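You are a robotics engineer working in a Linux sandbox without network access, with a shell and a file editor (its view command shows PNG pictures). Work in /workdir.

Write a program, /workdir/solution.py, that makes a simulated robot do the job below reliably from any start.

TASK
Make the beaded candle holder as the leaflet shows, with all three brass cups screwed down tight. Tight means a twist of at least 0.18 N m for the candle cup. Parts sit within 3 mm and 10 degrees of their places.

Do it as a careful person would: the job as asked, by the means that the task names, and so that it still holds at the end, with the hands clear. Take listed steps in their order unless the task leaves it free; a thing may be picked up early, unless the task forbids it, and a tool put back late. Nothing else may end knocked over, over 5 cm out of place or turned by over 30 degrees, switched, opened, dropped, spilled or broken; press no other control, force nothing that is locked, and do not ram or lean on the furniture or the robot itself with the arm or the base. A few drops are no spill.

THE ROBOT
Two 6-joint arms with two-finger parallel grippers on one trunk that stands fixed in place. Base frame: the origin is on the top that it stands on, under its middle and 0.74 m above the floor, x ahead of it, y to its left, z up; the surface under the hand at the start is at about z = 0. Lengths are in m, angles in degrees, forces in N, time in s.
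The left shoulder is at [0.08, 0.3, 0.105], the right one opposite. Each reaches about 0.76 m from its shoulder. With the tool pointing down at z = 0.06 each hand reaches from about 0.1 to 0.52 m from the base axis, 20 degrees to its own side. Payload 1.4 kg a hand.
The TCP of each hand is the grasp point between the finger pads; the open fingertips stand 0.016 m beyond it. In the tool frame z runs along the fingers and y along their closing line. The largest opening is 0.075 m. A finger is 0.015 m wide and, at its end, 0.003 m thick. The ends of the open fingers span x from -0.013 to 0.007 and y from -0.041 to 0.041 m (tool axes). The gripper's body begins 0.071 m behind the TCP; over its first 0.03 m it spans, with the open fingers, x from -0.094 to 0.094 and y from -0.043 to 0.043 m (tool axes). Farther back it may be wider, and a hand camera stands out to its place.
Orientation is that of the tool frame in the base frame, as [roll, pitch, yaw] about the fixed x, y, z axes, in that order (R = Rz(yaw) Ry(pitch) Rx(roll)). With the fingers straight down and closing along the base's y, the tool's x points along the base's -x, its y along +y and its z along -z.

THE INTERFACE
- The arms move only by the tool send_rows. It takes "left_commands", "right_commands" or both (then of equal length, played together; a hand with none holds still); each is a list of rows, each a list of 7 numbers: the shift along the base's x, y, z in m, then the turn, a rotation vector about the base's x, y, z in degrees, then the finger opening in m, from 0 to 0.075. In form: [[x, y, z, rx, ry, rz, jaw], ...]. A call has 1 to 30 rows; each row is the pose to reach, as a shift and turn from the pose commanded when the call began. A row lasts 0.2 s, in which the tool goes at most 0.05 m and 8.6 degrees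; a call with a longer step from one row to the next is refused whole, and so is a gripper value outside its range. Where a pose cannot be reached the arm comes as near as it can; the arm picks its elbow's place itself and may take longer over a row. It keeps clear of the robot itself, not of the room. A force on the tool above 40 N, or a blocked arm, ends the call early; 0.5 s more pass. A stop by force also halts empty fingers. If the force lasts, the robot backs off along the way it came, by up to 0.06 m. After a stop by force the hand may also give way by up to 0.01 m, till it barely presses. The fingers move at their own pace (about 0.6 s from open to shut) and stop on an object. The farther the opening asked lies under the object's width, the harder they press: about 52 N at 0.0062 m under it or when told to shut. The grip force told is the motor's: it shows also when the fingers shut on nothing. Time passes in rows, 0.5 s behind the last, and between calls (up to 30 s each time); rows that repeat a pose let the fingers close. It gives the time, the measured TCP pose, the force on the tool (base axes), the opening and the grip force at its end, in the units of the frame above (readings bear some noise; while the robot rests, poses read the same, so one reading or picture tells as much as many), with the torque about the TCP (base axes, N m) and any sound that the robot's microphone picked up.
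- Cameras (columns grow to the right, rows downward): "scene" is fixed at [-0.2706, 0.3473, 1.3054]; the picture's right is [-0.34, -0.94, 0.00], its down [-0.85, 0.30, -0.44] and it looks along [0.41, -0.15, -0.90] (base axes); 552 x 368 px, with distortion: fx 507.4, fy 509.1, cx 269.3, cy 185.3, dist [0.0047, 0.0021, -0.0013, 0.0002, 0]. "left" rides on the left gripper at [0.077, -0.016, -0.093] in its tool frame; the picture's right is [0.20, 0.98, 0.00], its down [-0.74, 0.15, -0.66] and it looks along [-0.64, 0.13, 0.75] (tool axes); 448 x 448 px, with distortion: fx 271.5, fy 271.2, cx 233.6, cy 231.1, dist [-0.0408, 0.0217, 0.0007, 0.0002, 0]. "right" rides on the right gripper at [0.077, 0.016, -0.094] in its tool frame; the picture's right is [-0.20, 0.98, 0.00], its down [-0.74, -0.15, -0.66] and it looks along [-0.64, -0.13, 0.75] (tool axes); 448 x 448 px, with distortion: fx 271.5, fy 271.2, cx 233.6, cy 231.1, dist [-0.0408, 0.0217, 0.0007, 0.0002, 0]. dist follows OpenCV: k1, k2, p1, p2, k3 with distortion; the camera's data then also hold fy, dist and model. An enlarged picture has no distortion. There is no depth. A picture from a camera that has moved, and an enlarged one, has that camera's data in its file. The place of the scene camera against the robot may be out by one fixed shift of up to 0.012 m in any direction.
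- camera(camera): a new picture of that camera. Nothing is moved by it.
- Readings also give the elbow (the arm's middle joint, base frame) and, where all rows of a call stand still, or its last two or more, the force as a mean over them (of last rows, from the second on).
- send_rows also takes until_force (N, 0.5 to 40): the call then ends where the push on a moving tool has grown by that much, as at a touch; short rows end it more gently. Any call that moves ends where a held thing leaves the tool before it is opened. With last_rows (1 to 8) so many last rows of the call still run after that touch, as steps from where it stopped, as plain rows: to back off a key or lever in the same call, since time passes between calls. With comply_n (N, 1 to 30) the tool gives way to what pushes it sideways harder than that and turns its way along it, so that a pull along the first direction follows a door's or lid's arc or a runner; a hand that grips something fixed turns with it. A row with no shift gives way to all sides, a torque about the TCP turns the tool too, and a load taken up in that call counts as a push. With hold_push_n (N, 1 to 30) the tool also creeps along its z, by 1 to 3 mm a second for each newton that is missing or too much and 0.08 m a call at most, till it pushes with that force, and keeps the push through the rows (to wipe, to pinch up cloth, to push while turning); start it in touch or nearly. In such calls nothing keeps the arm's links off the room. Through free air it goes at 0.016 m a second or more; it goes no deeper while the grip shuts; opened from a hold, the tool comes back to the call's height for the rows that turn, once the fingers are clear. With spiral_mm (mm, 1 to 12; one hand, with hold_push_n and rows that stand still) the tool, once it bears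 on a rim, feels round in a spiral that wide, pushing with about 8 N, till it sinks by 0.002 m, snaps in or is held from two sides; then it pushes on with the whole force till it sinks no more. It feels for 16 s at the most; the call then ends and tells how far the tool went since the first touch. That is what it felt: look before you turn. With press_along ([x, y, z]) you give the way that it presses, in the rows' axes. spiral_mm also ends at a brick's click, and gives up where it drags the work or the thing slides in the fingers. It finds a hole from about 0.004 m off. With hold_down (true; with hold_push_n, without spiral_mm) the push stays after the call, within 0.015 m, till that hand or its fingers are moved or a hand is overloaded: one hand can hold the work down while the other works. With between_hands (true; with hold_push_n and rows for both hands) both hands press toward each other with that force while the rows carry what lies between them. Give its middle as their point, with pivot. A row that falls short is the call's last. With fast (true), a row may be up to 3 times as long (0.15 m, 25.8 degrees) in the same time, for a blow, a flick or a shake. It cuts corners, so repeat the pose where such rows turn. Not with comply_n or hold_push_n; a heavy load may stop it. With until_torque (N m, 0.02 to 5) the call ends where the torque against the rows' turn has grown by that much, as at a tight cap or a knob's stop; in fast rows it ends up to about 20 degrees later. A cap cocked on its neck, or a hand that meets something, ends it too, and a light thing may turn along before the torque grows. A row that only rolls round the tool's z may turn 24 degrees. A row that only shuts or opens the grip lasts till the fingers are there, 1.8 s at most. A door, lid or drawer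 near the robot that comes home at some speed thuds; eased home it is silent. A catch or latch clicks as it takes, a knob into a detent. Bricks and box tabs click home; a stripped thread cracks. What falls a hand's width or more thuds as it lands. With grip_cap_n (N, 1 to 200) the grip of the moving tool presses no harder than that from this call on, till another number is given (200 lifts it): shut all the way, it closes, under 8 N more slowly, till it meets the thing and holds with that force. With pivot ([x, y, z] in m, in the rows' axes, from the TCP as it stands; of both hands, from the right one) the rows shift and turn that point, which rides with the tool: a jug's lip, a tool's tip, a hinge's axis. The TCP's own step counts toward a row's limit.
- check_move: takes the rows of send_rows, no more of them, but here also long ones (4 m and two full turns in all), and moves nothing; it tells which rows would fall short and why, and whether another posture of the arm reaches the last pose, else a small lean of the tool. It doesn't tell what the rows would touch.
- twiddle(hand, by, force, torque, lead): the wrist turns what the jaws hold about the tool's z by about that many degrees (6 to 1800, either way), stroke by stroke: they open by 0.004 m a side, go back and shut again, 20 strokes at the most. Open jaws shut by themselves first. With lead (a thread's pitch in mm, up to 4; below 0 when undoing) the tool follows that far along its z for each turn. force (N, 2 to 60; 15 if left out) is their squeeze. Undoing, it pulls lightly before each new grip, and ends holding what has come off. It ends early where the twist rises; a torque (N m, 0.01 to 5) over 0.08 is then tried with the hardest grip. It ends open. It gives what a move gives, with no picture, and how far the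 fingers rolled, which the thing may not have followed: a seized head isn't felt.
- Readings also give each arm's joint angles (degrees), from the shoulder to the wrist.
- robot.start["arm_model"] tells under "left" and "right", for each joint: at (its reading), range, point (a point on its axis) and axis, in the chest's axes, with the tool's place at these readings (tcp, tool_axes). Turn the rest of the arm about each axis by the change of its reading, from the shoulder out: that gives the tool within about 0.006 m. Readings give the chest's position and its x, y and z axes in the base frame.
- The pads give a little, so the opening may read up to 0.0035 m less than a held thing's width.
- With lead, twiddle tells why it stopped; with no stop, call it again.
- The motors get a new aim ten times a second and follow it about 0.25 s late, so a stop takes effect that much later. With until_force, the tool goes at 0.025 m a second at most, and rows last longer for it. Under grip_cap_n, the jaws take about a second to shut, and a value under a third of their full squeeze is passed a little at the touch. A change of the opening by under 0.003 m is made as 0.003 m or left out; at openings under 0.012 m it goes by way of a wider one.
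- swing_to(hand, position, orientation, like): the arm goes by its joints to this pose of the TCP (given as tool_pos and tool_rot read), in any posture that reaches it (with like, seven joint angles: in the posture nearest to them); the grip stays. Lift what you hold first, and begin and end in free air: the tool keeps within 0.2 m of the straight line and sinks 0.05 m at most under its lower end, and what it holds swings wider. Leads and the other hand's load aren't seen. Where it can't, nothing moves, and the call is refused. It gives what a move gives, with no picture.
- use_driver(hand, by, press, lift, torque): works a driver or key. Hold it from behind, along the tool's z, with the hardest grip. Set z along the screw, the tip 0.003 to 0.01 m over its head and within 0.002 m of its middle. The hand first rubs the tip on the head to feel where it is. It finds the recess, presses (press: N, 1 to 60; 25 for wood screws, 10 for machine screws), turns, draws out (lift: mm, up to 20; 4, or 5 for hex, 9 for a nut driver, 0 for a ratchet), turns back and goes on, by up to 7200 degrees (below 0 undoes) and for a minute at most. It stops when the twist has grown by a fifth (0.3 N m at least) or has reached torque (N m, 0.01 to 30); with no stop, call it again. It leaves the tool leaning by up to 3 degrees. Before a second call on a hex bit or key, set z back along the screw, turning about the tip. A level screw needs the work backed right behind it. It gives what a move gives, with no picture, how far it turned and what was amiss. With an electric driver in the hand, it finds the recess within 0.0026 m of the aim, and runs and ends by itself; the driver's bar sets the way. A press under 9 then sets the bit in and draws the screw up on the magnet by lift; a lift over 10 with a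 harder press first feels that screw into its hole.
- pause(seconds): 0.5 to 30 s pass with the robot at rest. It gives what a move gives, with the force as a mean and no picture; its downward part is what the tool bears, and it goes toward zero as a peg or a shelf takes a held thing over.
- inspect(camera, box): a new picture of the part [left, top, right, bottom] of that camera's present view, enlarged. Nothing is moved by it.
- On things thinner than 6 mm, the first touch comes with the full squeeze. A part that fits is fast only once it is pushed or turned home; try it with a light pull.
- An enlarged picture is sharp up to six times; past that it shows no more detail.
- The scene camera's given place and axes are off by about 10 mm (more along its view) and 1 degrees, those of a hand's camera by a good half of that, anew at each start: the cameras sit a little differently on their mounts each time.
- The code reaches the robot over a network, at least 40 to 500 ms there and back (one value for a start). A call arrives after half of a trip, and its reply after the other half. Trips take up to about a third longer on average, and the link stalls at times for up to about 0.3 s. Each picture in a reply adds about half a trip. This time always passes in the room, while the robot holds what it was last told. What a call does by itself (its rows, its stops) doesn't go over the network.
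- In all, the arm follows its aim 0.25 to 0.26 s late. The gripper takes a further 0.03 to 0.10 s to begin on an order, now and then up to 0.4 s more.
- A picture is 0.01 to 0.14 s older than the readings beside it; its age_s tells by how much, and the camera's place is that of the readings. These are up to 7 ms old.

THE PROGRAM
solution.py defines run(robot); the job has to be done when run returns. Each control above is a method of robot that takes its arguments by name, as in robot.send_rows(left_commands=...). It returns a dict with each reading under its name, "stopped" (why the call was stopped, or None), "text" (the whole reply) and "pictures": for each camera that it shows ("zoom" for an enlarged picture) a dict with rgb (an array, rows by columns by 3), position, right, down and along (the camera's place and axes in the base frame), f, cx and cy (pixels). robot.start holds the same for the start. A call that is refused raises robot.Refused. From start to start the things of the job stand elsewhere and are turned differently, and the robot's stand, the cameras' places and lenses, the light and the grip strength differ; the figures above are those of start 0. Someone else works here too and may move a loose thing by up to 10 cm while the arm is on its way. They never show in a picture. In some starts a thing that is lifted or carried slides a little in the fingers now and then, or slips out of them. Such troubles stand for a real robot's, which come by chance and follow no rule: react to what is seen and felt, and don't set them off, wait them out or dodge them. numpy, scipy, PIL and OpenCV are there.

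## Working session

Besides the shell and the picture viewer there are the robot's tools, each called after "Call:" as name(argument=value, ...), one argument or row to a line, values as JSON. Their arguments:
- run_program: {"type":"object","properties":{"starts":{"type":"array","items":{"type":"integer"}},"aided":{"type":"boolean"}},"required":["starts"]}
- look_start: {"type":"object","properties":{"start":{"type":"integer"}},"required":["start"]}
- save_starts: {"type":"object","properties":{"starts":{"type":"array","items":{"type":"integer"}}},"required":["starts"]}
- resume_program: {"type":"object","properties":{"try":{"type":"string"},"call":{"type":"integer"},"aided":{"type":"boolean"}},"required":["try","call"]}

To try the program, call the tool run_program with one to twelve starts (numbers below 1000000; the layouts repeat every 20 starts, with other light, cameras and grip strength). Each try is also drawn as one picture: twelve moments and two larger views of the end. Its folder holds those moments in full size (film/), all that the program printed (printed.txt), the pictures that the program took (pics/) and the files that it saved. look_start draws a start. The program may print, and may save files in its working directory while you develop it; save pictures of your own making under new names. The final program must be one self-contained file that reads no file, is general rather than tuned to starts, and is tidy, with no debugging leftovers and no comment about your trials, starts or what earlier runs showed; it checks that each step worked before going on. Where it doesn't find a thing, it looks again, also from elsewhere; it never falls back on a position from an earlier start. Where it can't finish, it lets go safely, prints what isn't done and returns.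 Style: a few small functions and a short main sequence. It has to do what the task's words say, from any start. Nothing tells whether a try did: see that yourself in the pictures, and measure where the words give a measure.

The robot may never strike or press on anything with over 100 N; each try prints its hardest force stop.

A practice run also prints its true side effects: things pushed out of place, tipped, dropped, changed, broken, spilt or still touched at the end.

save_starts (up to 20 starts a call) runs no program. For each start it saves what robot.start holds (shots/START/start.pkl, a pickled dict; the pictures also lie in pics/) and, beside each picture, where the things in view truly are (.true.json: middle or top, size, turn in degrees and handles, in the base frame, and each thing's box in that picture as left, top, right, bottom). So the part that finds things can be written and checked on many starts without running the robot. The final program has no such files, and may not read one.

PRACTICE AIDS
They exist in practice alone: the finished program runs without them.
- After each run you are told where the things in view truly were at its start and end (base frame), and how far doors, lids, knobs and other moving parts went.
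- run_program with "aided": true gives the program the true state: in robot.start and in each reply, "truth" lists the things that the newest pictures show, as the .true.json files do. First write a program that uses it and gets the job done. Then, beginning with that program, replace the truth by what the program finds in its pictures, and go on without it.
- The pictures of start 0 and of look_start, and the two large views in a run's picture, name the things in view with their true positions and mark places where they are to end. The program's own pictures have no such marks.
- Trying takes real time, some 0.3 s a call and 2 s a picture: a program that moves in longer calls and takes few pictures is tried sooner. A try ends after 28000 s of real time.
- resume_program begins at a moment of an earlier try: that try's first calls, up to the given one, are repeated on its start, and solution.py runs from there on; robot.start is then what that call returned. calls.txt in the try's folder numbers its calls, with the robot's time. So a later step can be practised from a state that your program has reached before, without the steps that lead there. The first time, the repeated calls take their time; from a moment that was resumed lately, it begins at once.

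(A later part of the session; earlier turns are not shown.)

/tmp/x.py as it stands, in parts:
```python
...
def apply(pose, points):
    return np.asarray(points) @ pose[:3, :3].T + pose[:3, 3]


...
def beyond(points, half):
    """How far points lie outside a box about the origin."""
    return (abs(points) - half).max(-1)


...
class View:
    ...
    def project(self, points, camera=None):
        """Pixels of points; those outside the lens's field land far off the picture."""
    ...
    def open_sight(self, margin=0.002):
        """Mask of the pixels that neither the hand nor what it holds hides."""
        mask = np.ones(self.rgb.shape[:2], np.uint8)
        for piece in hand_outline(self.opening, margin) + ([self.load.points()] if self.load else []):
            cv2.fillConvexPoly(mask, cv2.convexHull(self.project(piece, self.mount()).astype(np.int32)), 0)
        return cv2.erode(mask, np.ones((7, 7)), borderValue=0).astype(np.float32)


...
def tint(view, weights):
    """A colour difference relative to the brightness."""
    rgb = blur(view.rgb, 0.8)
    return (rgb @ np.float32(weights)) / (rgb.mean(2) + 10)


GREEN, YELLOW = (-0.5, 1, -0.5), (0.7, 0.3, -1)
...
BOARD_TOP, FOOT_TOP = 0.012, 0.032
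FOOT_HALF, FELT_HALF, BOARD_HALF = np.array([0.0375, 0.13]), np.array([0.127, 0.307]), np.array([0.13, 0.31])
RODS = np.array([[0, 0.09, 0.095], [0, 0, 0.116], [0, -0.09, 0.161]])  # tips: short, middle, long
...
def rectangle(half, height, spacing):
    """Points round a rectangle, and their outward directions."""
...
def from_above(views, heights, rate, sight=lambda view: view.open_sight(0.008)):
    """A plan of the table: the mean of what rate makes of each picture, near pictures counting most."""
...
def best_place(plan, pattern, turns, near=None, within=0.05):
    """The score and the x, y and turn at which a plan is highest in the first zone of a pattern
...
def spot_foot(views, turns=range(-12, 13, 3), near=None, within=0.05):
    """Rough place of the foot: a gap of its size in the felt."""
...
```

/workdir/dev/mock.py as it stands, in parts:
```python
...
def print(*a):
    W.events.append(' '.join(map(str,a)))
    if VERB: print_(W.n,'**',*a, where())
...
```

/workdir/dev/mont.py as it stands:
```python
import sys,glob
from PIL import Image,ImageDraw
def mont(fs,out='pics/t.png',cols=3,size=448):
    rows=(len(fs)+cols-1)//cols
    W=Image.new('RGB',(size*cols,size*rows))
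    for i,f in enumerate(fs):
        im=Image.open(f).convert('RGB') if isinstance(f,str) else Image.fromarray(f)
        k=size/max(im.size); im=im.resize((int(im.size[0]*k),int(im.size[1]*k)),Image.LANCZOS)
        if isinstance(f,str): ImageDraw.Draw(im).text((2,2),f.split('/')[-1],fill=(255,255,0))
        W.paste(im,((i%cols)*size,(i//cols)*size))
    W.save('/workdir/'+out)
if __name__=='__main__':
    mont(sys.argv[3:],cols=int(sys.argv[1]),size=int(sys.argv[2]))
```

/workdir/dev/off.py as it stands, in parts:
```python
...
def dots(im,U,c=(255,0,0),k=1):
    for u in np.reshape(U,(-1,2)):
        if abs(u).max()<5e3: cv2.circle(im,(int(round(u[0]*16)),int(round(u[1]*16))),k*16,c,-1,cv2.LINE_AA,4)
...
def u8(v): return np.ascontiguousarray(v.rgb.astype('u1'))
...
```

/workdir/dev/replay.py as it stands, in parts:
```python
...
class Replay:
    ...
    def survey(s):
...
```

View /workdir/runs/049_start233/film.png

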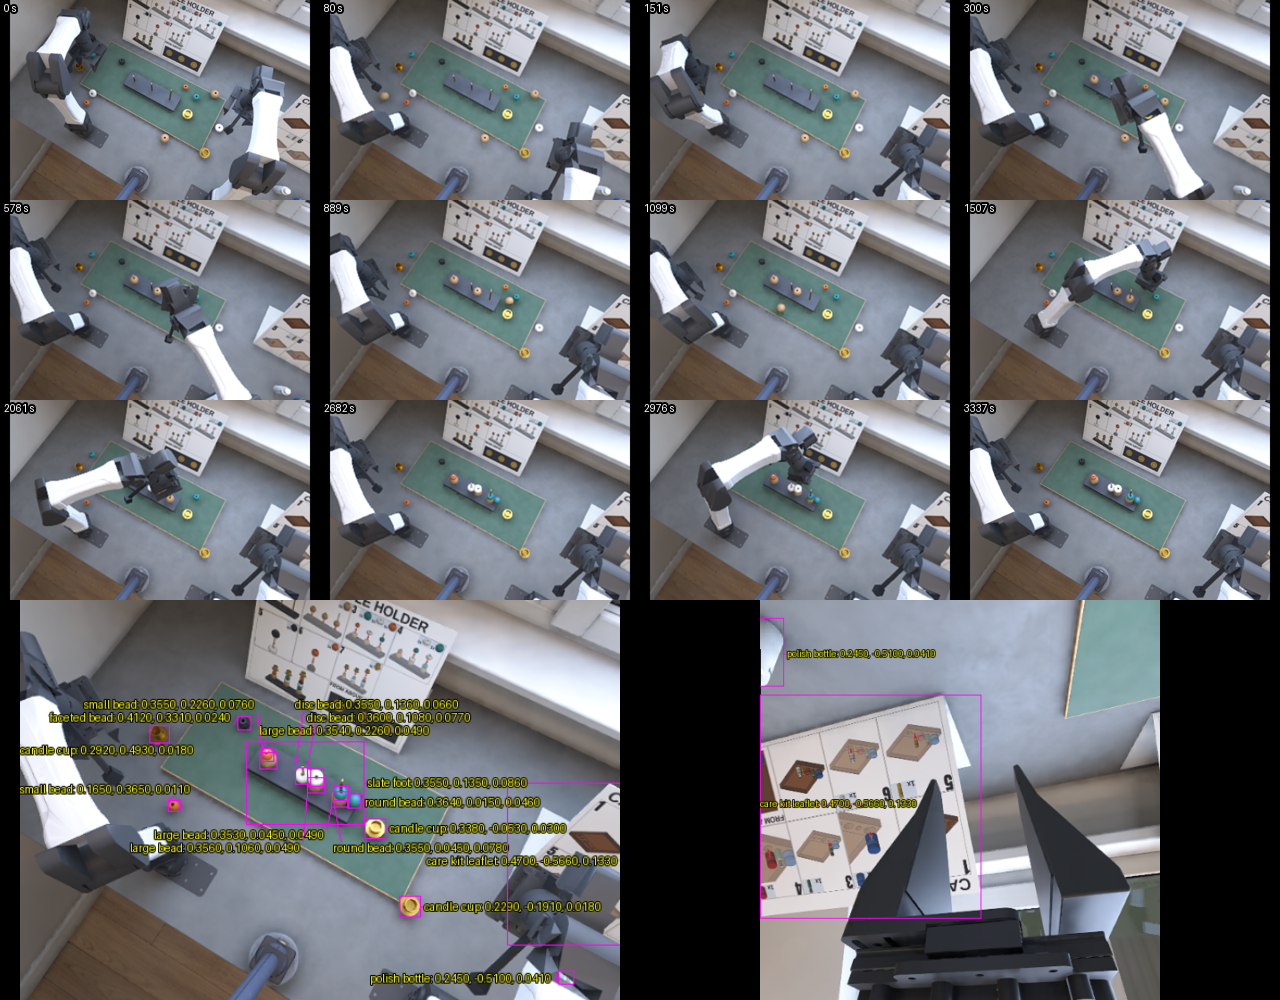

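```bash
cd /workdir; ls runs/049_start233/pics | grep png | sort -n | sed 's/.png//; s/_left/L/; s/_right/R/; s/_zoom/z/' | tr '\n' ' ' | head -c 4500
```

```text
000L 000R 000_scene 007L 010L 012L 015L 017L 020L 022L 025L 027L 030z 032z 034z 037L 039L 042L 044L 048R 050R 053R 055R 058R 060R 063z 065z 067z 070R 072R 075R 078R 080R 086z 091z 103z 115z 123z 126L 127z 130L 131z 138z 146L 147z 152z 159L 161L 163L 165L 168L 170L 172L 174L 176L 179L 181L 183L 188R 190R 192R 194R 196R 198R 201R 203R 205R 211R 212z 214R 215z 217R 218z 222z 230z 233R 234z 237R 238z 244z 252R 253z 260z 267L 269L 271L 273L 275L 277L 279L 281L 284L 286L 288L 290L 294R 297R 299R 301R 303R 305R 307R 309R 311R 316L 317z 319L 320z 322L 323z 329z 336z 338R 339z 344R 345z 350z 356R 357z 359R 360z 363R 364z 370L 372L 374L 376L 378L 380L 382L 385L 387L 389L 391L 393L 397R 399R 401R 404R 406R 408R 410R 412R 414R 418L 419z 422L 423z 425L 426z 431z 437z 443L 445L 447L 449L 451L 453L 455L 457L 459L 462L 464L 466L 470R 472R 474R 476R 478R 480R 482R 484R 487R 491L 492z 494L 495z 497L 498z 503z 509z 515L 517L 519L 521L 523L 525L 527L 529L 532L 534L 536L 538L 542R 544R 546R 548R 550R 552R 554R 556R 559R 563L 564z 566L 567z 569L 570z 575z 581z 589z 601z 609z 616L 618L 620L 622L 624L 626L 628L 630L 633L 635L 637L 639L 643R 645R 647R 649R 651R 653R 655R 657R 659R 664L 665z 667L 668z 670L 671z 677z 680z 687z 701z 707L 709L 711L 713L 715L 717L 719L 721L 723L 725L 727L 729L 734R 736R 738R 740R 742R 744R 746R 748R 750R 754L 755z 757L 758z 760L 761z 766z 770z 777z 787z 792z 800z 811z 819z 821L 822z 826L 827z 831z 838L 839z 842z 846z 858z 860L 861z 865L 866z 872z 878L 879z 882z 885z 893z 904z 910z 912L 913z 917L 918z 921z 928L 929z 931L 932z 934L 935z 940L 942L 944L 946L 948L 950L 952L 955L 957L 959L 961L 963L 967R 969R 971R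 973R 975R 977R 979R 981R 983R 987L 988z 990L 991z 993L 994z 998z 1003z 1012L 1014L 1016L 1018L 1020L 1022L 1024L 1026L 1028L 1030L 1032L 1034L 1038R 1040R 1042R 1044R 1046R 1048R 1050R 1052R 1055R 1059L 1060z 1062L 1063z 1065L 1066z 1070z 1073z 1079z 1082R 1083z 1087R 1088z 1094z 1100R 1101z 1108z 1114L 1116L 1118L 1120L 1122L 1124L 1126L 1128L 1130L 1132L 1134L 1136L 1140R 1142R 1144R 1146R 1148R 1150R 1152R 1154R 1156R 1161L 1162z 1164L 1165z 1167L 1168z 1173z 1184z 1186R 1187z 1191R 1192z 1196z 1202R 1203z 1205R 1206z 1208R 1209z 1215L 1217L 1219L 1221L 1223L 1225L 1227L 1230L 1232L 1234L 1236L 1238L 1242R 1244R 1246R 1248R 1250R 1252R 1254R 1256R 1258R 1262L 1263z 1265L 1266z 1268L 1269z 1272z 1282z 1284L 1285z 1289L 1290z 1294z 1302L 1303z 1308L 1310L 1312L 1314L 1316L 1318L 1320L 1322L 1324L 1326L 1328L 1330L 1334R 1336R 1338R 1340R 1342R 1344R 1346R 1348R 1350R 1354L 1355z 1357L 1358z 1360L 1361z 1367L 1369L 1371L 1373L 1375L 1377L 1379L 1381L 1383L 1385L 1387L 1389L 1393R 1395R 1397R 1399R 1401R 1403R 1405R 1407R 1409R 1413L 1414z 1416L 1417z 1419L 1420z 1423z 1429L 1431L 1433L 1435L 1437L 1439L 1442L 1444L 1446L 1448L 1450L 1452L 1456R 1458R 1460R 1462R 1464R 1466R 1468R 1470R 1472R 1476L 1477z 1479L 1480z 1482L 1483z 1486z 1492L 1494L 1496L 1498L 1500L 1502L 1504L 1506L 1508L 1510L 1512L 1514L 1519R 1521R 1523R 1525R 1527R 1529R 1531R 1533R 1535R 1539L 1540z 1542L 1543z 1545L 1546z 1550z 1556L 1558L 1560L 1562L 1564L 1566L 1568L 1570L 1572L 1574L 1576L 1578L 1582R 1584R 1586R 1588R 1590R 1592R 1594R 1597R 1599R 1603L 1604z 1606L 1607z 1609L 1610z 1613z 1619L 1621L 1623L 1625L 1627L 1629L 1631L 1633L 1635L 1637L 1639L 1641L 1645R 1647R 1649R 1651R 1653R 1655R 1657R 1659R 1661R 1665L 1666z 1668L 1669z 1671L 1672z 1675z 1682L 1684L 1686L 1688L 1690L 1692L 1694L 1696L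 1698L 1700L 1702L 1704L 1708R 1710R 1712R 1714R 1716R 1718R 1720R 1722R 1724R 1728L 1729z 1731L 1732z 1734L 1735z 1738z 1744L 1746L 1748L 1750L 1752L 1754L 1756L 1758L 1760L 1762L 1765L 1767L 1771R 1773R 1775R 1777R 1779R 1781R 1783R 1785R 1787R 1791L 1792z 1794L 1795z 1797L 1798z 1801z 1806L 1808L 1810L 1812L 1814L 1816L 1818L 1820L 1822L 1824L 1826L 1828L 1832R 1834R 1836R 1838R 1840R 1842R 1844R 1846R 1848R 1853L 1854z 1856L 1857z 1859L 1860z 1864z 
```

Call:
save_starts(
  starts=[233,231],
)

```text
shots/233: start.pkl, pics/000_scene.true.json, pics/000_right.true.json, pics/000_left.true.json
shots/231: start.pkl, pics/000_scene.true.json, pics/000_right.true.json, pics/000_left.true.json
```

```bash
cd /workdir; P=runs/049_start233/pics; f(){ for n in "$@"; do ls $P/$(printf %03d $n)_*.png; done; }; python dev/mont.py 6 290 $(f 86 91 103 115 123 126 127 130 131 138 146 147 152 211 212 214 215 217 218 222 230 233 234 237 238 244 252 253 260 )
```

```text
(no output)
```

View /workdir/pics/t.png

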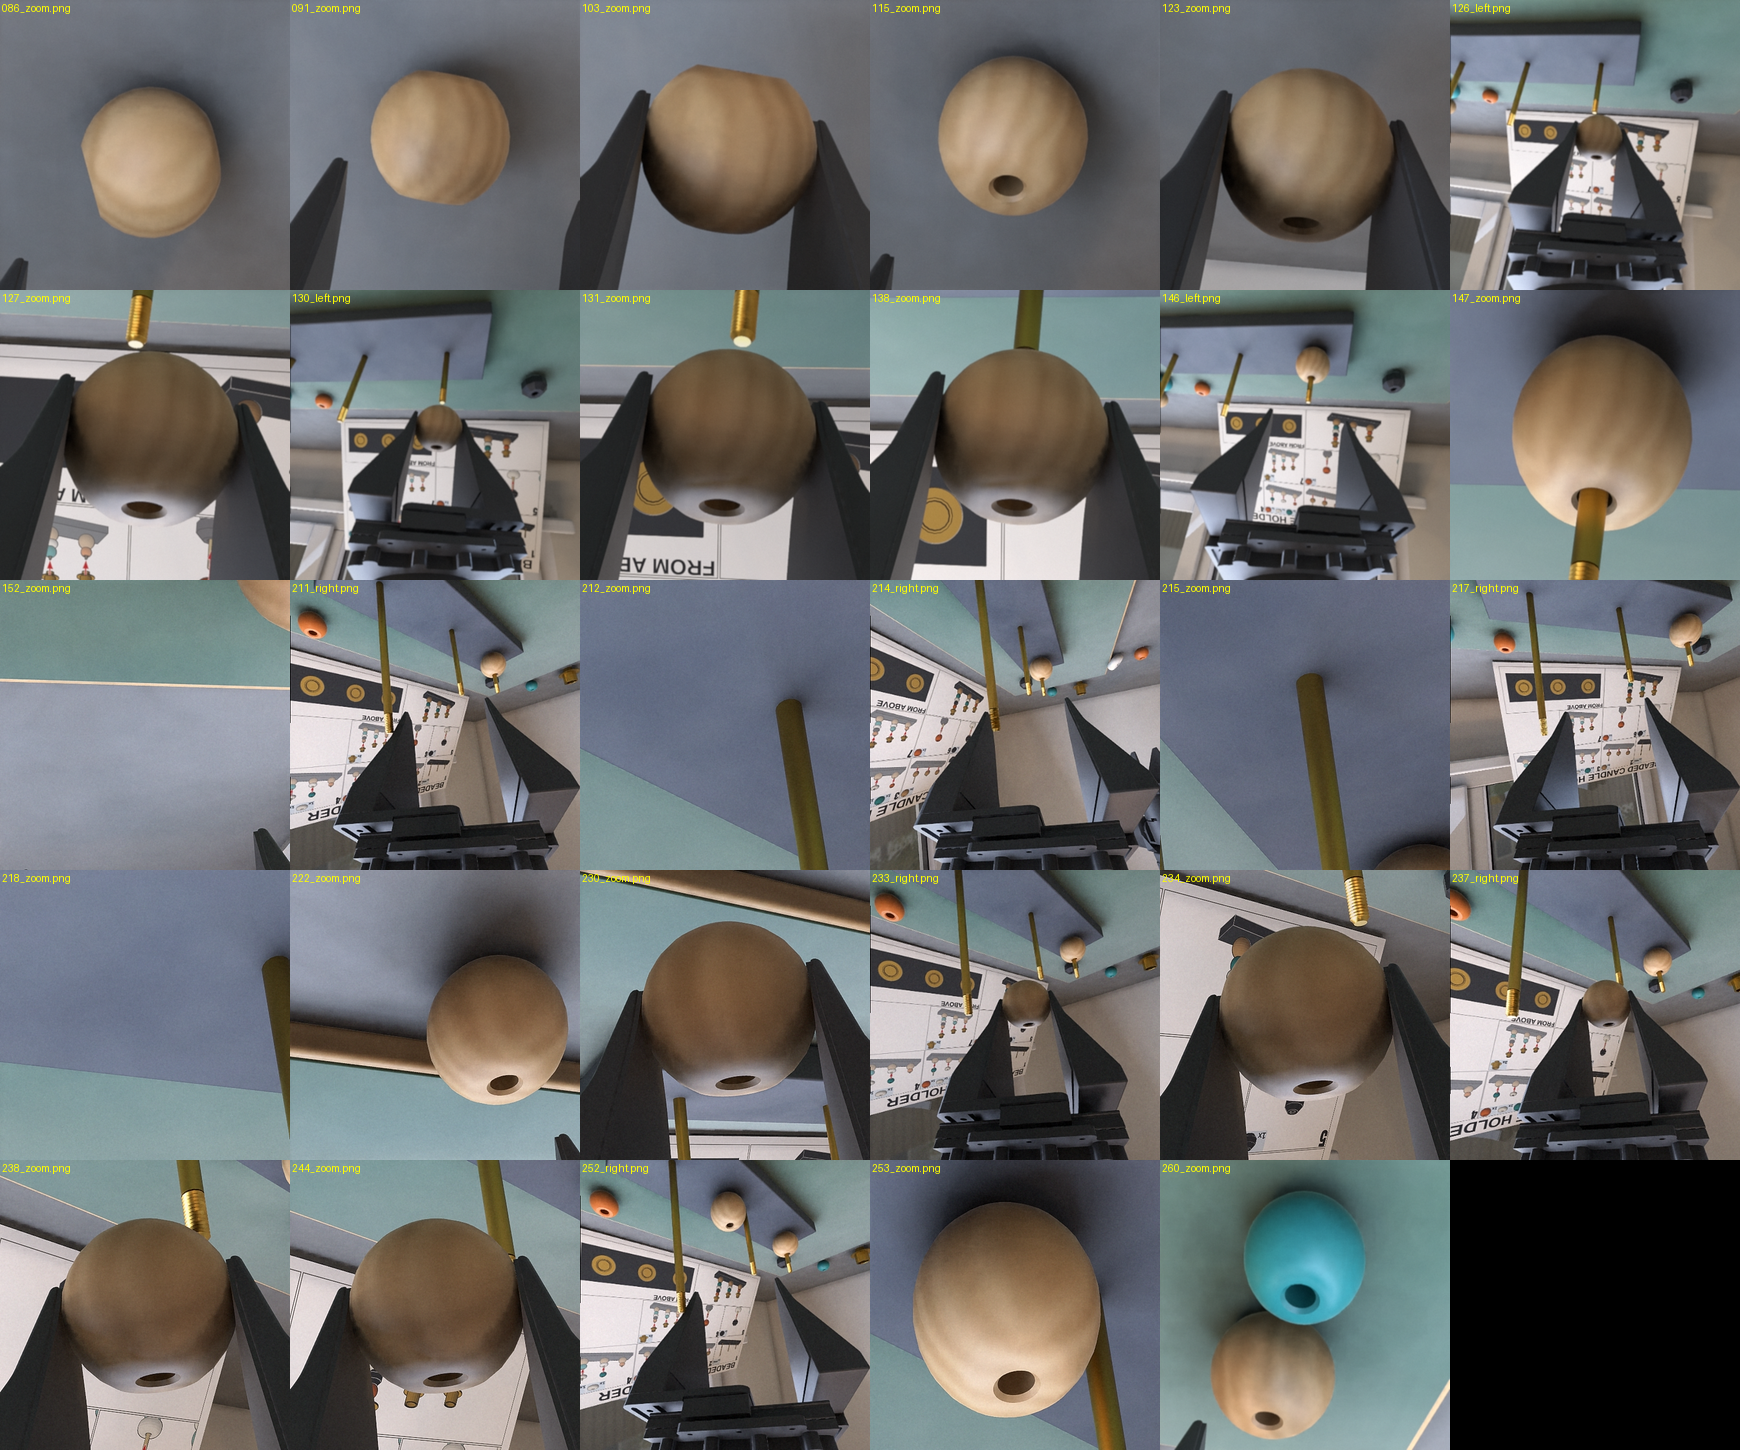

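```bash
cd /workdir/dev; cat > t62.py <<'EOF'
from replay import *
R=Replay('049',233); R.survey(); b=R.b; ims=[]
for v in R.views:
    im=u8(v)
    dots(im,v.project(apply(b.foot,rectangle(FOOT_HALF,FOOT_TOP,.006)[0])))
    dots(im,v.project(apply(b.board,rectangle(FELT_HALF,BOARD_TOP,.015)[0])),(0,0,255))
    dots(im,v.project(apply(b.foot,np.array([r*[1,1,0]+Z*z for r in RODS for z in np.arange(.032,r[2],.005)]))),(255,0,255))
    ims.append(cv2.resize(im,(330,330),interpolation=cv2.INTER_AREA))
ims=ims[9:]
while len(ims)%5: ims.append(ims[0]*0)
cv2.imwrite('/workdir/pics/t.png',np.vstack([np.hstack(ims[i:i+5]) for i in range(0,len(ims),5)])[...,::-1])
EOF
python t62.py
```

```text
calib 2508 0.4018899951590169 [0.351  0.1197] [array([ 0.7327, -0.2069, -0.7482,  6.4316, -1.3605, -0.879 ,  0.018 , -0.0133, -0.008 ,  0.7416, -0.1555,  0.0048, -0.0008, -0.0128,  0.6268,  0.3211,  0.3889]), array([-0.3127,  1.0435, -0.9563, -2.0166, -0.7795,  2.8595, -0.0158,  0.0102,  0.0061, -0.8313,  0.0532,  0.0045, -0.0036, -0.0095, -0.1977, -0.0502,  0.1313])]
```

View /workdir/pics/t.png

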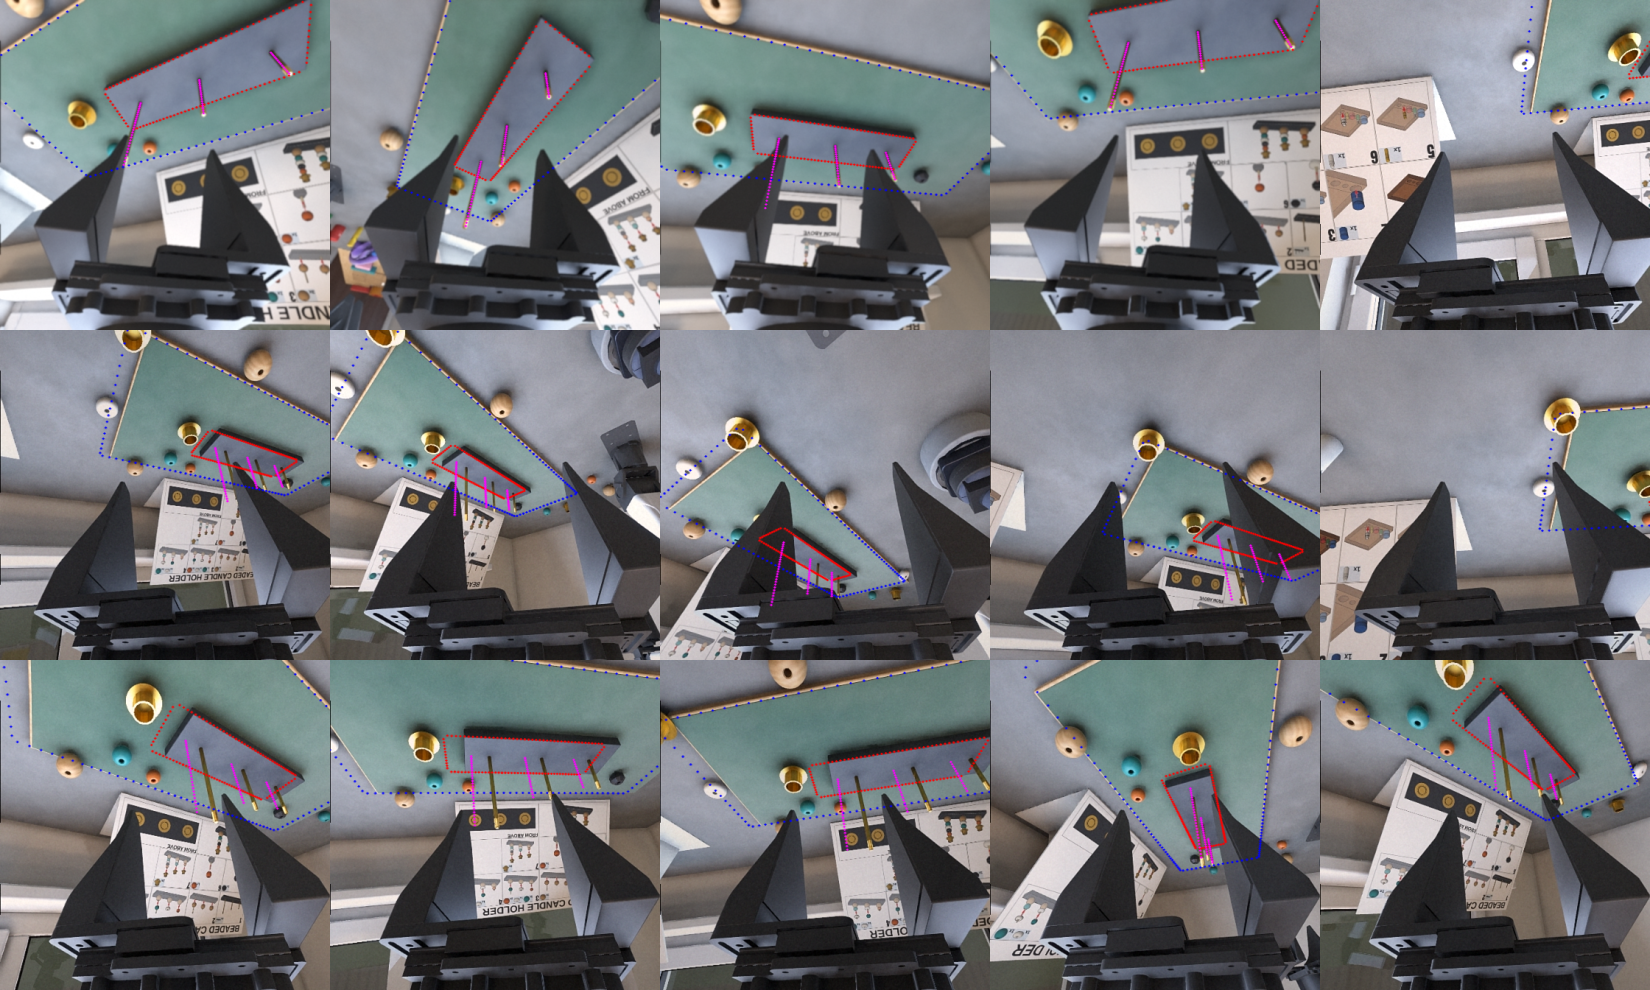

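```bash
cd /workdir/dev; cat > t63.py <<'EOF'
from replay import *
R=Replay('049',233); R.survey(); b=R.b
for a in b.arms: a.error=np.zeros(17)
foot=spot_foot(R.views[:9]); print(foot)
def pattern(grid):
    outside = beyond(grid, FOOT_HALF)
    return (outside > 0.004) & (outside < 0.03), outside < 0
ims=[]
for v in R.views:
    felt=from_above([v],(BOARD_TOP+FOOT_TOP)/2,lambda view: np.clip(tint(view,GREEN)/.04-1.3,-1,1))
    g=tint(v,GREEN); m=v.open_sight()>0
    print(v.arm.hand,*best_place(felt,pattern,range(-12,13,3),foot,.07),np.percentile(g[m],[10,30,50,70,90,97]))
    ims.append(np.uint8(felt[::-2,::-2,0]*127+128))
while len(ims)%5: ims.append(ims[0]*0)
cv2.imwrite('/workdir/pics/t.png',np.vstack([np.hstack(ims[i:i+5]) for i in range(0,len(ims),5)]))
EOF
python t63.py; cd ..; ls -d runs/0{32,39,40,44,46,49}_* | sed 's/.*start//' | tr '\n' ','; ls shots | tr '\n' ' '
```

```text
calib 2508 0.4018899951590169 [0.351  0.1197] [array([ 0.7327, -0.2069, -0.7482,  6.4316, -1.3605, -0.879 ,  0.018 , -0.0133, -0.008 ,  0.7416, -0.1555,  0.0048, -0.0008, -0.0128,  0.6268,  0.3211,  0.3889]), array([-0.3127,  1.0435, -0.9563, -2.0166, -0.7795,  2.8595, -0.0158,  0.0102,  0.0061, -0.8313,  0.0532,  0.0045, -0.0036, -0.0095, -0.1977, -0.0502,  0.1313])]
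[0.4   0.046 3.   ]
left 2.0559685e-16 [0.37 0.07 0.  ] [-0.0186 -0.0149 -0.0115 -0.0042  0.1358  0.1494]
left 0.52832454 [0.4   0.114 3.   ] [-0.0244 -0.0149 -0.0089  0.1059  0.1421  0.1512]
left 1.1148536 [ 0.4    0.112 -3.   ] [-0.0254 -0.012   0.079   0.1225  0.1429  0.1509]
left 1.1002531 [0.386 0.084 3.   ] [-0.0293 -0.0206 -0.0177  0.0282  0.1358  0.148 ]
left 0.3697099 [ 0.336  0.074 -9.   ] [-0.0339 -0.0215 -0.0191 -0.0163  0.1141  0.1329]
left 0.8437835 [ 0.394  0.072 12.   ] [-0.0252 -0.0212 -0.0189 -0.0017  0.1325  0.143 ]
left 0.14232656 [ 0.372  0.074 12.   ] [-0.0246 -0.0207 -0.0172  0.0374  0.1335  0.1431]
left 0.016281223 [0.35  0.094 6.   ] [-0.0243 -0.0187 -0.0152  0.0001  0.136   0.1454]
left 6.167906e-17 [0.332 0.038 0.   ] [-0.0268 -0.0192 -0.0156 -0.0115  0.1346  0.149 ]
left 1.536466 [0.382 0.1   0.   ] [-0.0398 -0.0168  0.0254  0.126   0.1417  0.1523]
left 1.3996209 [0.376 0.11  0.   ] [-0.0397 -0.0196 -0.0127  0.1285  0.1482  0.1547]
left 0.845157 [0.374 0.1   3.   ] [-0.0265 -0.0179  0.076   0.117   0.1389  0.1473]
left 1.3261396 [0.394 0.094 0.   ] [-0.0393 -0.0184 -0.0112  0.0982  0.1313  0.1444]
right 0.55012155 [0.464 0.018 0.   ] [-0.0325 -0.027  -0.0235 -0.0185  0.0984  0.1166]
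right 0.5973674 [0.464 0.018 3.   ] [-0.0337 -0.0272 -0.0218  0.0042  0.1092  0.1289]
right 0.7587945 [0.332 0.062 6.   ] [-0.0364 -0.0279 -0.0222 -0.0017  0.1002  0.1235]
right 0.24682324 [ 0.332  0.062 12.   ] [-0.0353 -0.0295 -0.0263 -0.0223  0.0582  0.0933]
right 0.5419905 [0.452 0.01  3.   ] [-0.0333 -0.0292 -0.0263 -0.0227  0.065   0.1074]
right 0.08260699 [  0.358  -0.008 -12.   ] [-0.0332 -0.0292 -0.0264 -0.0232  0.0709  0.1104]
right 1.0496057 [0.342 0.084 6.   ] [-0.0357 -0.0229  0.0305  0.1118  0.1313  0.1428]
right 1.1230277 [0.348 0.092 6.   ] [-0.0334 -0.0198  0.062   0.1037  0.1291  0.1403]
right 0.9467318 [0.346 0.09  6.   ] [-0.0369 -0.0244 -0.0036  0.1026  0.1275  0.1393]
right 0.51218635 [0.34  0.082 0.   ] [-0.0313 -0.0237 -0.0067  0.1134  0.1333  0.1446]
right 1.0832489 [0.344 0.086 6.   ] [-0.0353 -0.0235 -0.0144  0.0852  0.1253  0.1388]
40,42,43,44,45,47,48,49,51,53,54,56,121,122,123,126,127,130,131,132,135,137,138,139,140,144,145,148,149,153,154,156,164,165,166,169,171,172,173,176,184,185,200,201,202,203,206,207,208,210,214,215,217,219,220,223,224,225,227,229,231,232,233,234,236,238,0 1 10 11 12 13 14 15 16 17 18 19 2 207 231 233 3 4 5 6 7 8 9 
```

View /workdir/pics/t.png

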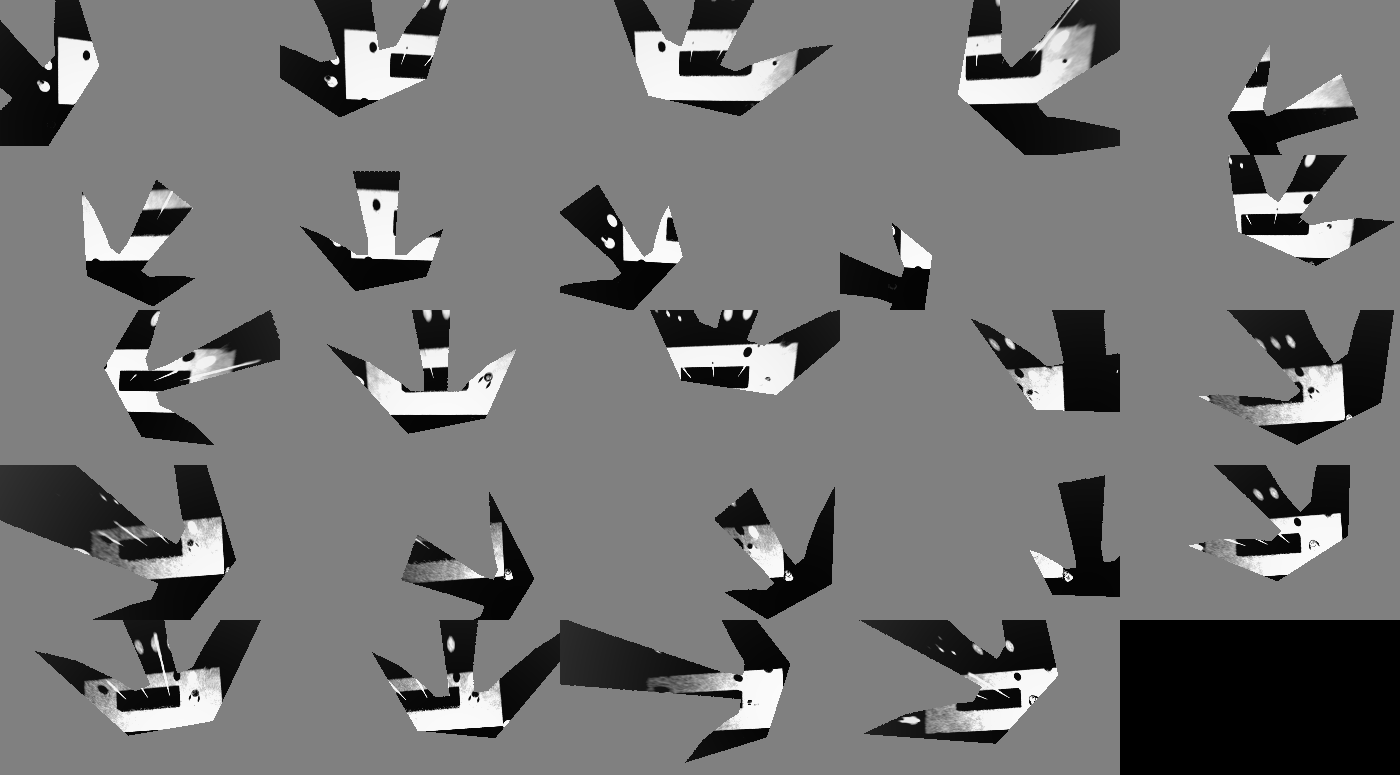

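Call:
save_starts(
  starts=[40,42,43,44,45,47,48,49,51,53,54,56,121,122,123,126,127,130,131,132],
)

```text
shots/40: start.pkl, pics/000_scene.true.json, pics/000_right.true.json, pics/000_left.true.json
shots/42: start.pkl, pics/000_scene.true.json, pics/000_right.true.json, pics/000_left.true.json
shots/43: start.pkl, pics/000_scene.true.json, pics/000_right.true.json, pics/000_left.true.json
shots/44: start.pkl, pics/000_scene.true.json, pics/000_right.true.json, pics/000_left.true.json
shots/45: start.pkl, pics/000_scene.true.json, pics/000_right.true.json, pics/000_left.true.json
shots/47: start.pkl, pics/000_scene.true.json, pics/000_right.true.json, pics/000_left.true.json
shots/48: start.pkl, pics/000_scene.true.json, pics/000_right.true.json, pics/000_left.true.json
shots/49: start.pkl, pics/000_scene.true.json, pics/000_right.true.json, pics/000_left.true.json
shots/51: start.pkl, pics/000_scene.true.json, pics/000_right.true.json, pics/000_left.true.json
shots/53: start.pkl, pics/000_scene.true.json, pics/000_right.true.json, pics/000_left.true.json
shots/54: start.pkl, pics/000_scene.true.json, pics/000_right.true.json, pics/000_left.true.json
shots/56: start.pkl, pics/000_scene.true.json, pics/000_right.true.json, pics/000_left.true.json
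shots/121: start.pkl, pics/000_scene.true.json, pics/000_right.true.json, pics/000_left.true.json
shots/122: start.pkl, pics/000_scene.true.json, pics/000_right.true.json, pics/000_left.true.json
shots/123: start.pkl, pics/000_scene.true.json, pics/000_right.true.json, pics/000_left.true.json
shots/126: start.pkl, pics/000_scene.true.json, pics/000_right.true.json, pics/000_left.true.json
shots/127: start.pkl, pics/000_scene.true.json, pics/000_right.true.json, pics/000_left.true.json
shots/130: start.pkl, pics/000_scene.true.json, pics/000_right.true.json, pics/000_left.true.json
shots/131: start.pkl, pics/000_scene.true.json, pics/000_right.true.json, pics/000_left.true.json
shots/132: start.pkl, pics/000_scene.true.json, pics/000_right.true.json, pics/000_left.true.json
```

Call:
save_starts(
  starts=[135,137,138,139,140,144,145,148,149,153,154,156,164,165,166,169,171,172,173,176],
)

```text
shots/135: start.pkl, pics/000_scene.true.json, pics/000_right.true.json, pics/000_left.true.json
shots/137: start.pkl, pics/000_scene.true.json, pics/000_right.true.json, pics/000_left.true.json
shots/138: start.pkl, pics/000_scene.true.json, pics/000_right.true.json, pics/000_left.true.json
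shots/139: start.pkl, pics/000_scene.true.json, pics/000_right.true.json, pics/000_left.true.json
shots/140: start.pkl, pics/000_scene.true.json, pics/000_right.true.json, pics/000_left.true.json
shots/144: start.pkl, pics/000_scene.true.json, pics/000_right.true.json, pics/000_left.true.json
shots/145: start.pkl, pics/000_scene.true.json, pics/000_right.true.json, pics/000_left.true.json
shots/148: start.pkl, pics/000_scene.true.json, pics/000_right.true.json, pics/000_left.true.json
shots/149: start.pkl, pics/000_scene.true.json, pics/000_right.true.json, pics/000_left.true.json
shots/153: start.pkl, pics/000_scene.true.json, pics/000_right.true.json, pics/000_left.true.json
shots/154: start.pkl, pics/000_scene.true.json, pics/000_right.true.json, pics/000_left.true.json
shots/156: start.pkl, pics/000_scene.true.json, pics/000_right.true.json, pics/000_left.true.json
shots/164: start.pkl, pics/000_scene.true.json, pics/000_right.true.json, pics/000_left.true.json
shots/165: start.pkl, pics/000_scene.true.json, pics/000_right.true.json, pics/000_left.true.json
shots/166: start.pkl, pics/000_scene.true.json, pics/000_right.true.json, pics/000_left.true.json
shots/169: start.pkl, pics/000_scene.true.json, pics/000_right.true.json, pics/000_left.true.json
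shots/171: start.pkl, pics/000_scene.true.json, pics/000_right.true.json, pics/000_left.true.json
shots/172: start.pkl, pics/000_scene.true.json, pics/000_right.true.json, pics/000_left.true.json
shots/173: start.pkl, pics/000_scene.true.json, pics/000_right.true.json, pics/000_left.true.json
shots/176: start.pkl, pics/000_scene.true.json, pics/000_right.true.json, pics/000_left.true.json
```

Call:
save_starts(
  starts=[184,185,200,201,202,203,206,208,210,214,215,217,219,220,223,224,225,227,229,232],
)

```text
shots/184: start.pkl, pics/000_scene.true.json, pics/000_right.true.json, pics/000_left.true.json
shots/185: start.pkl, pics/000_scene.true.json, pics/000_right.true.json, pics/000_left.true.json
shots/200: start.pkl, pics/000_scene.true.json, pics/000_right.true.json, pics/000_left.true.json
shots/201: start.pkl, pics/000_scene.true.json, pics/000_right.true.json, pics/000_left.true.json
shots/202: start.pkl, pics/000_scene.true.json, pics/000_right.true.json, pics/000_left.true.json
shots/203: start.pkl, pics/000_scene.true.json, pics/000_right.true.json, pics/000_left.true.json
shots/206: start.pkl, pics/000_scene.true.json, pics/000_right.true.json, pics/000_left.true.json
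shots/208: start.pkl, pics/000_scene.true.json, pics/000_right.true.json, pics/000_left.true.json
shots/210: start.pkl, pics/000_scene.true.json, pics/000_right.true.json, pics/000_left.true.json
shots/214: start.pkl, pics/000_scene.true.json, pics/000_right.true.json, pics/000_left.true.json
shots/215: start.pkl, pics/000_scene.true.json, pics/000_right.true.json, pics/000_left.true.json
shots/217: start.pkl, pics/000_scene.true.json, pics/000_right.true.json, pics/000_left.true.json
shots/219: start.pkl, pics/000_scene.true.json, pics/000_right.true.json, pics/000_left.true.json
shots/220: start.pkl, pics/000_scene.true.json, pics/000_right.true.json, pics/000_left.true.json
shots/223: start.pkl, pics/000_scene.true.json, pics/000_right.true.json, pics/000_left.true.json
shots/224: start.pkl, pics/000_scene.true.json, pics/000_right.true.json, pics/000_left.true.json
shots/225: start.pkl, pics/000_scene.true.json, pics/000_right.true.json, pics/000_left.true.json
shots/227: start.pkl, pics/000_scene.true.json, pics/000_right.true.json, pics/000_left.true.json
shots/229: start.pkl, pics/000_scene.true.json, pics/000_right.true.json, pics/000_left.true.json
shots/232: start.pkl, pics/000_scene.true.json, pics/000_right.true.json, pics/000_left.true.json
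```

Call:
save_starts(
  starts=[234,236,238],
)

```text
shots/234: start.pkl, pics/000_scene.true.json, pics/000_right.true.json, pics/000_left.true.json
shots/236: start.pkl, pics/000_scene.true.json, pics/000_right.true.json, pics/000_left.true.json
shots/238: start.pkl, pics/000_scene.true.json, pics/000_right.true.json, pics/000_left.true.json
```

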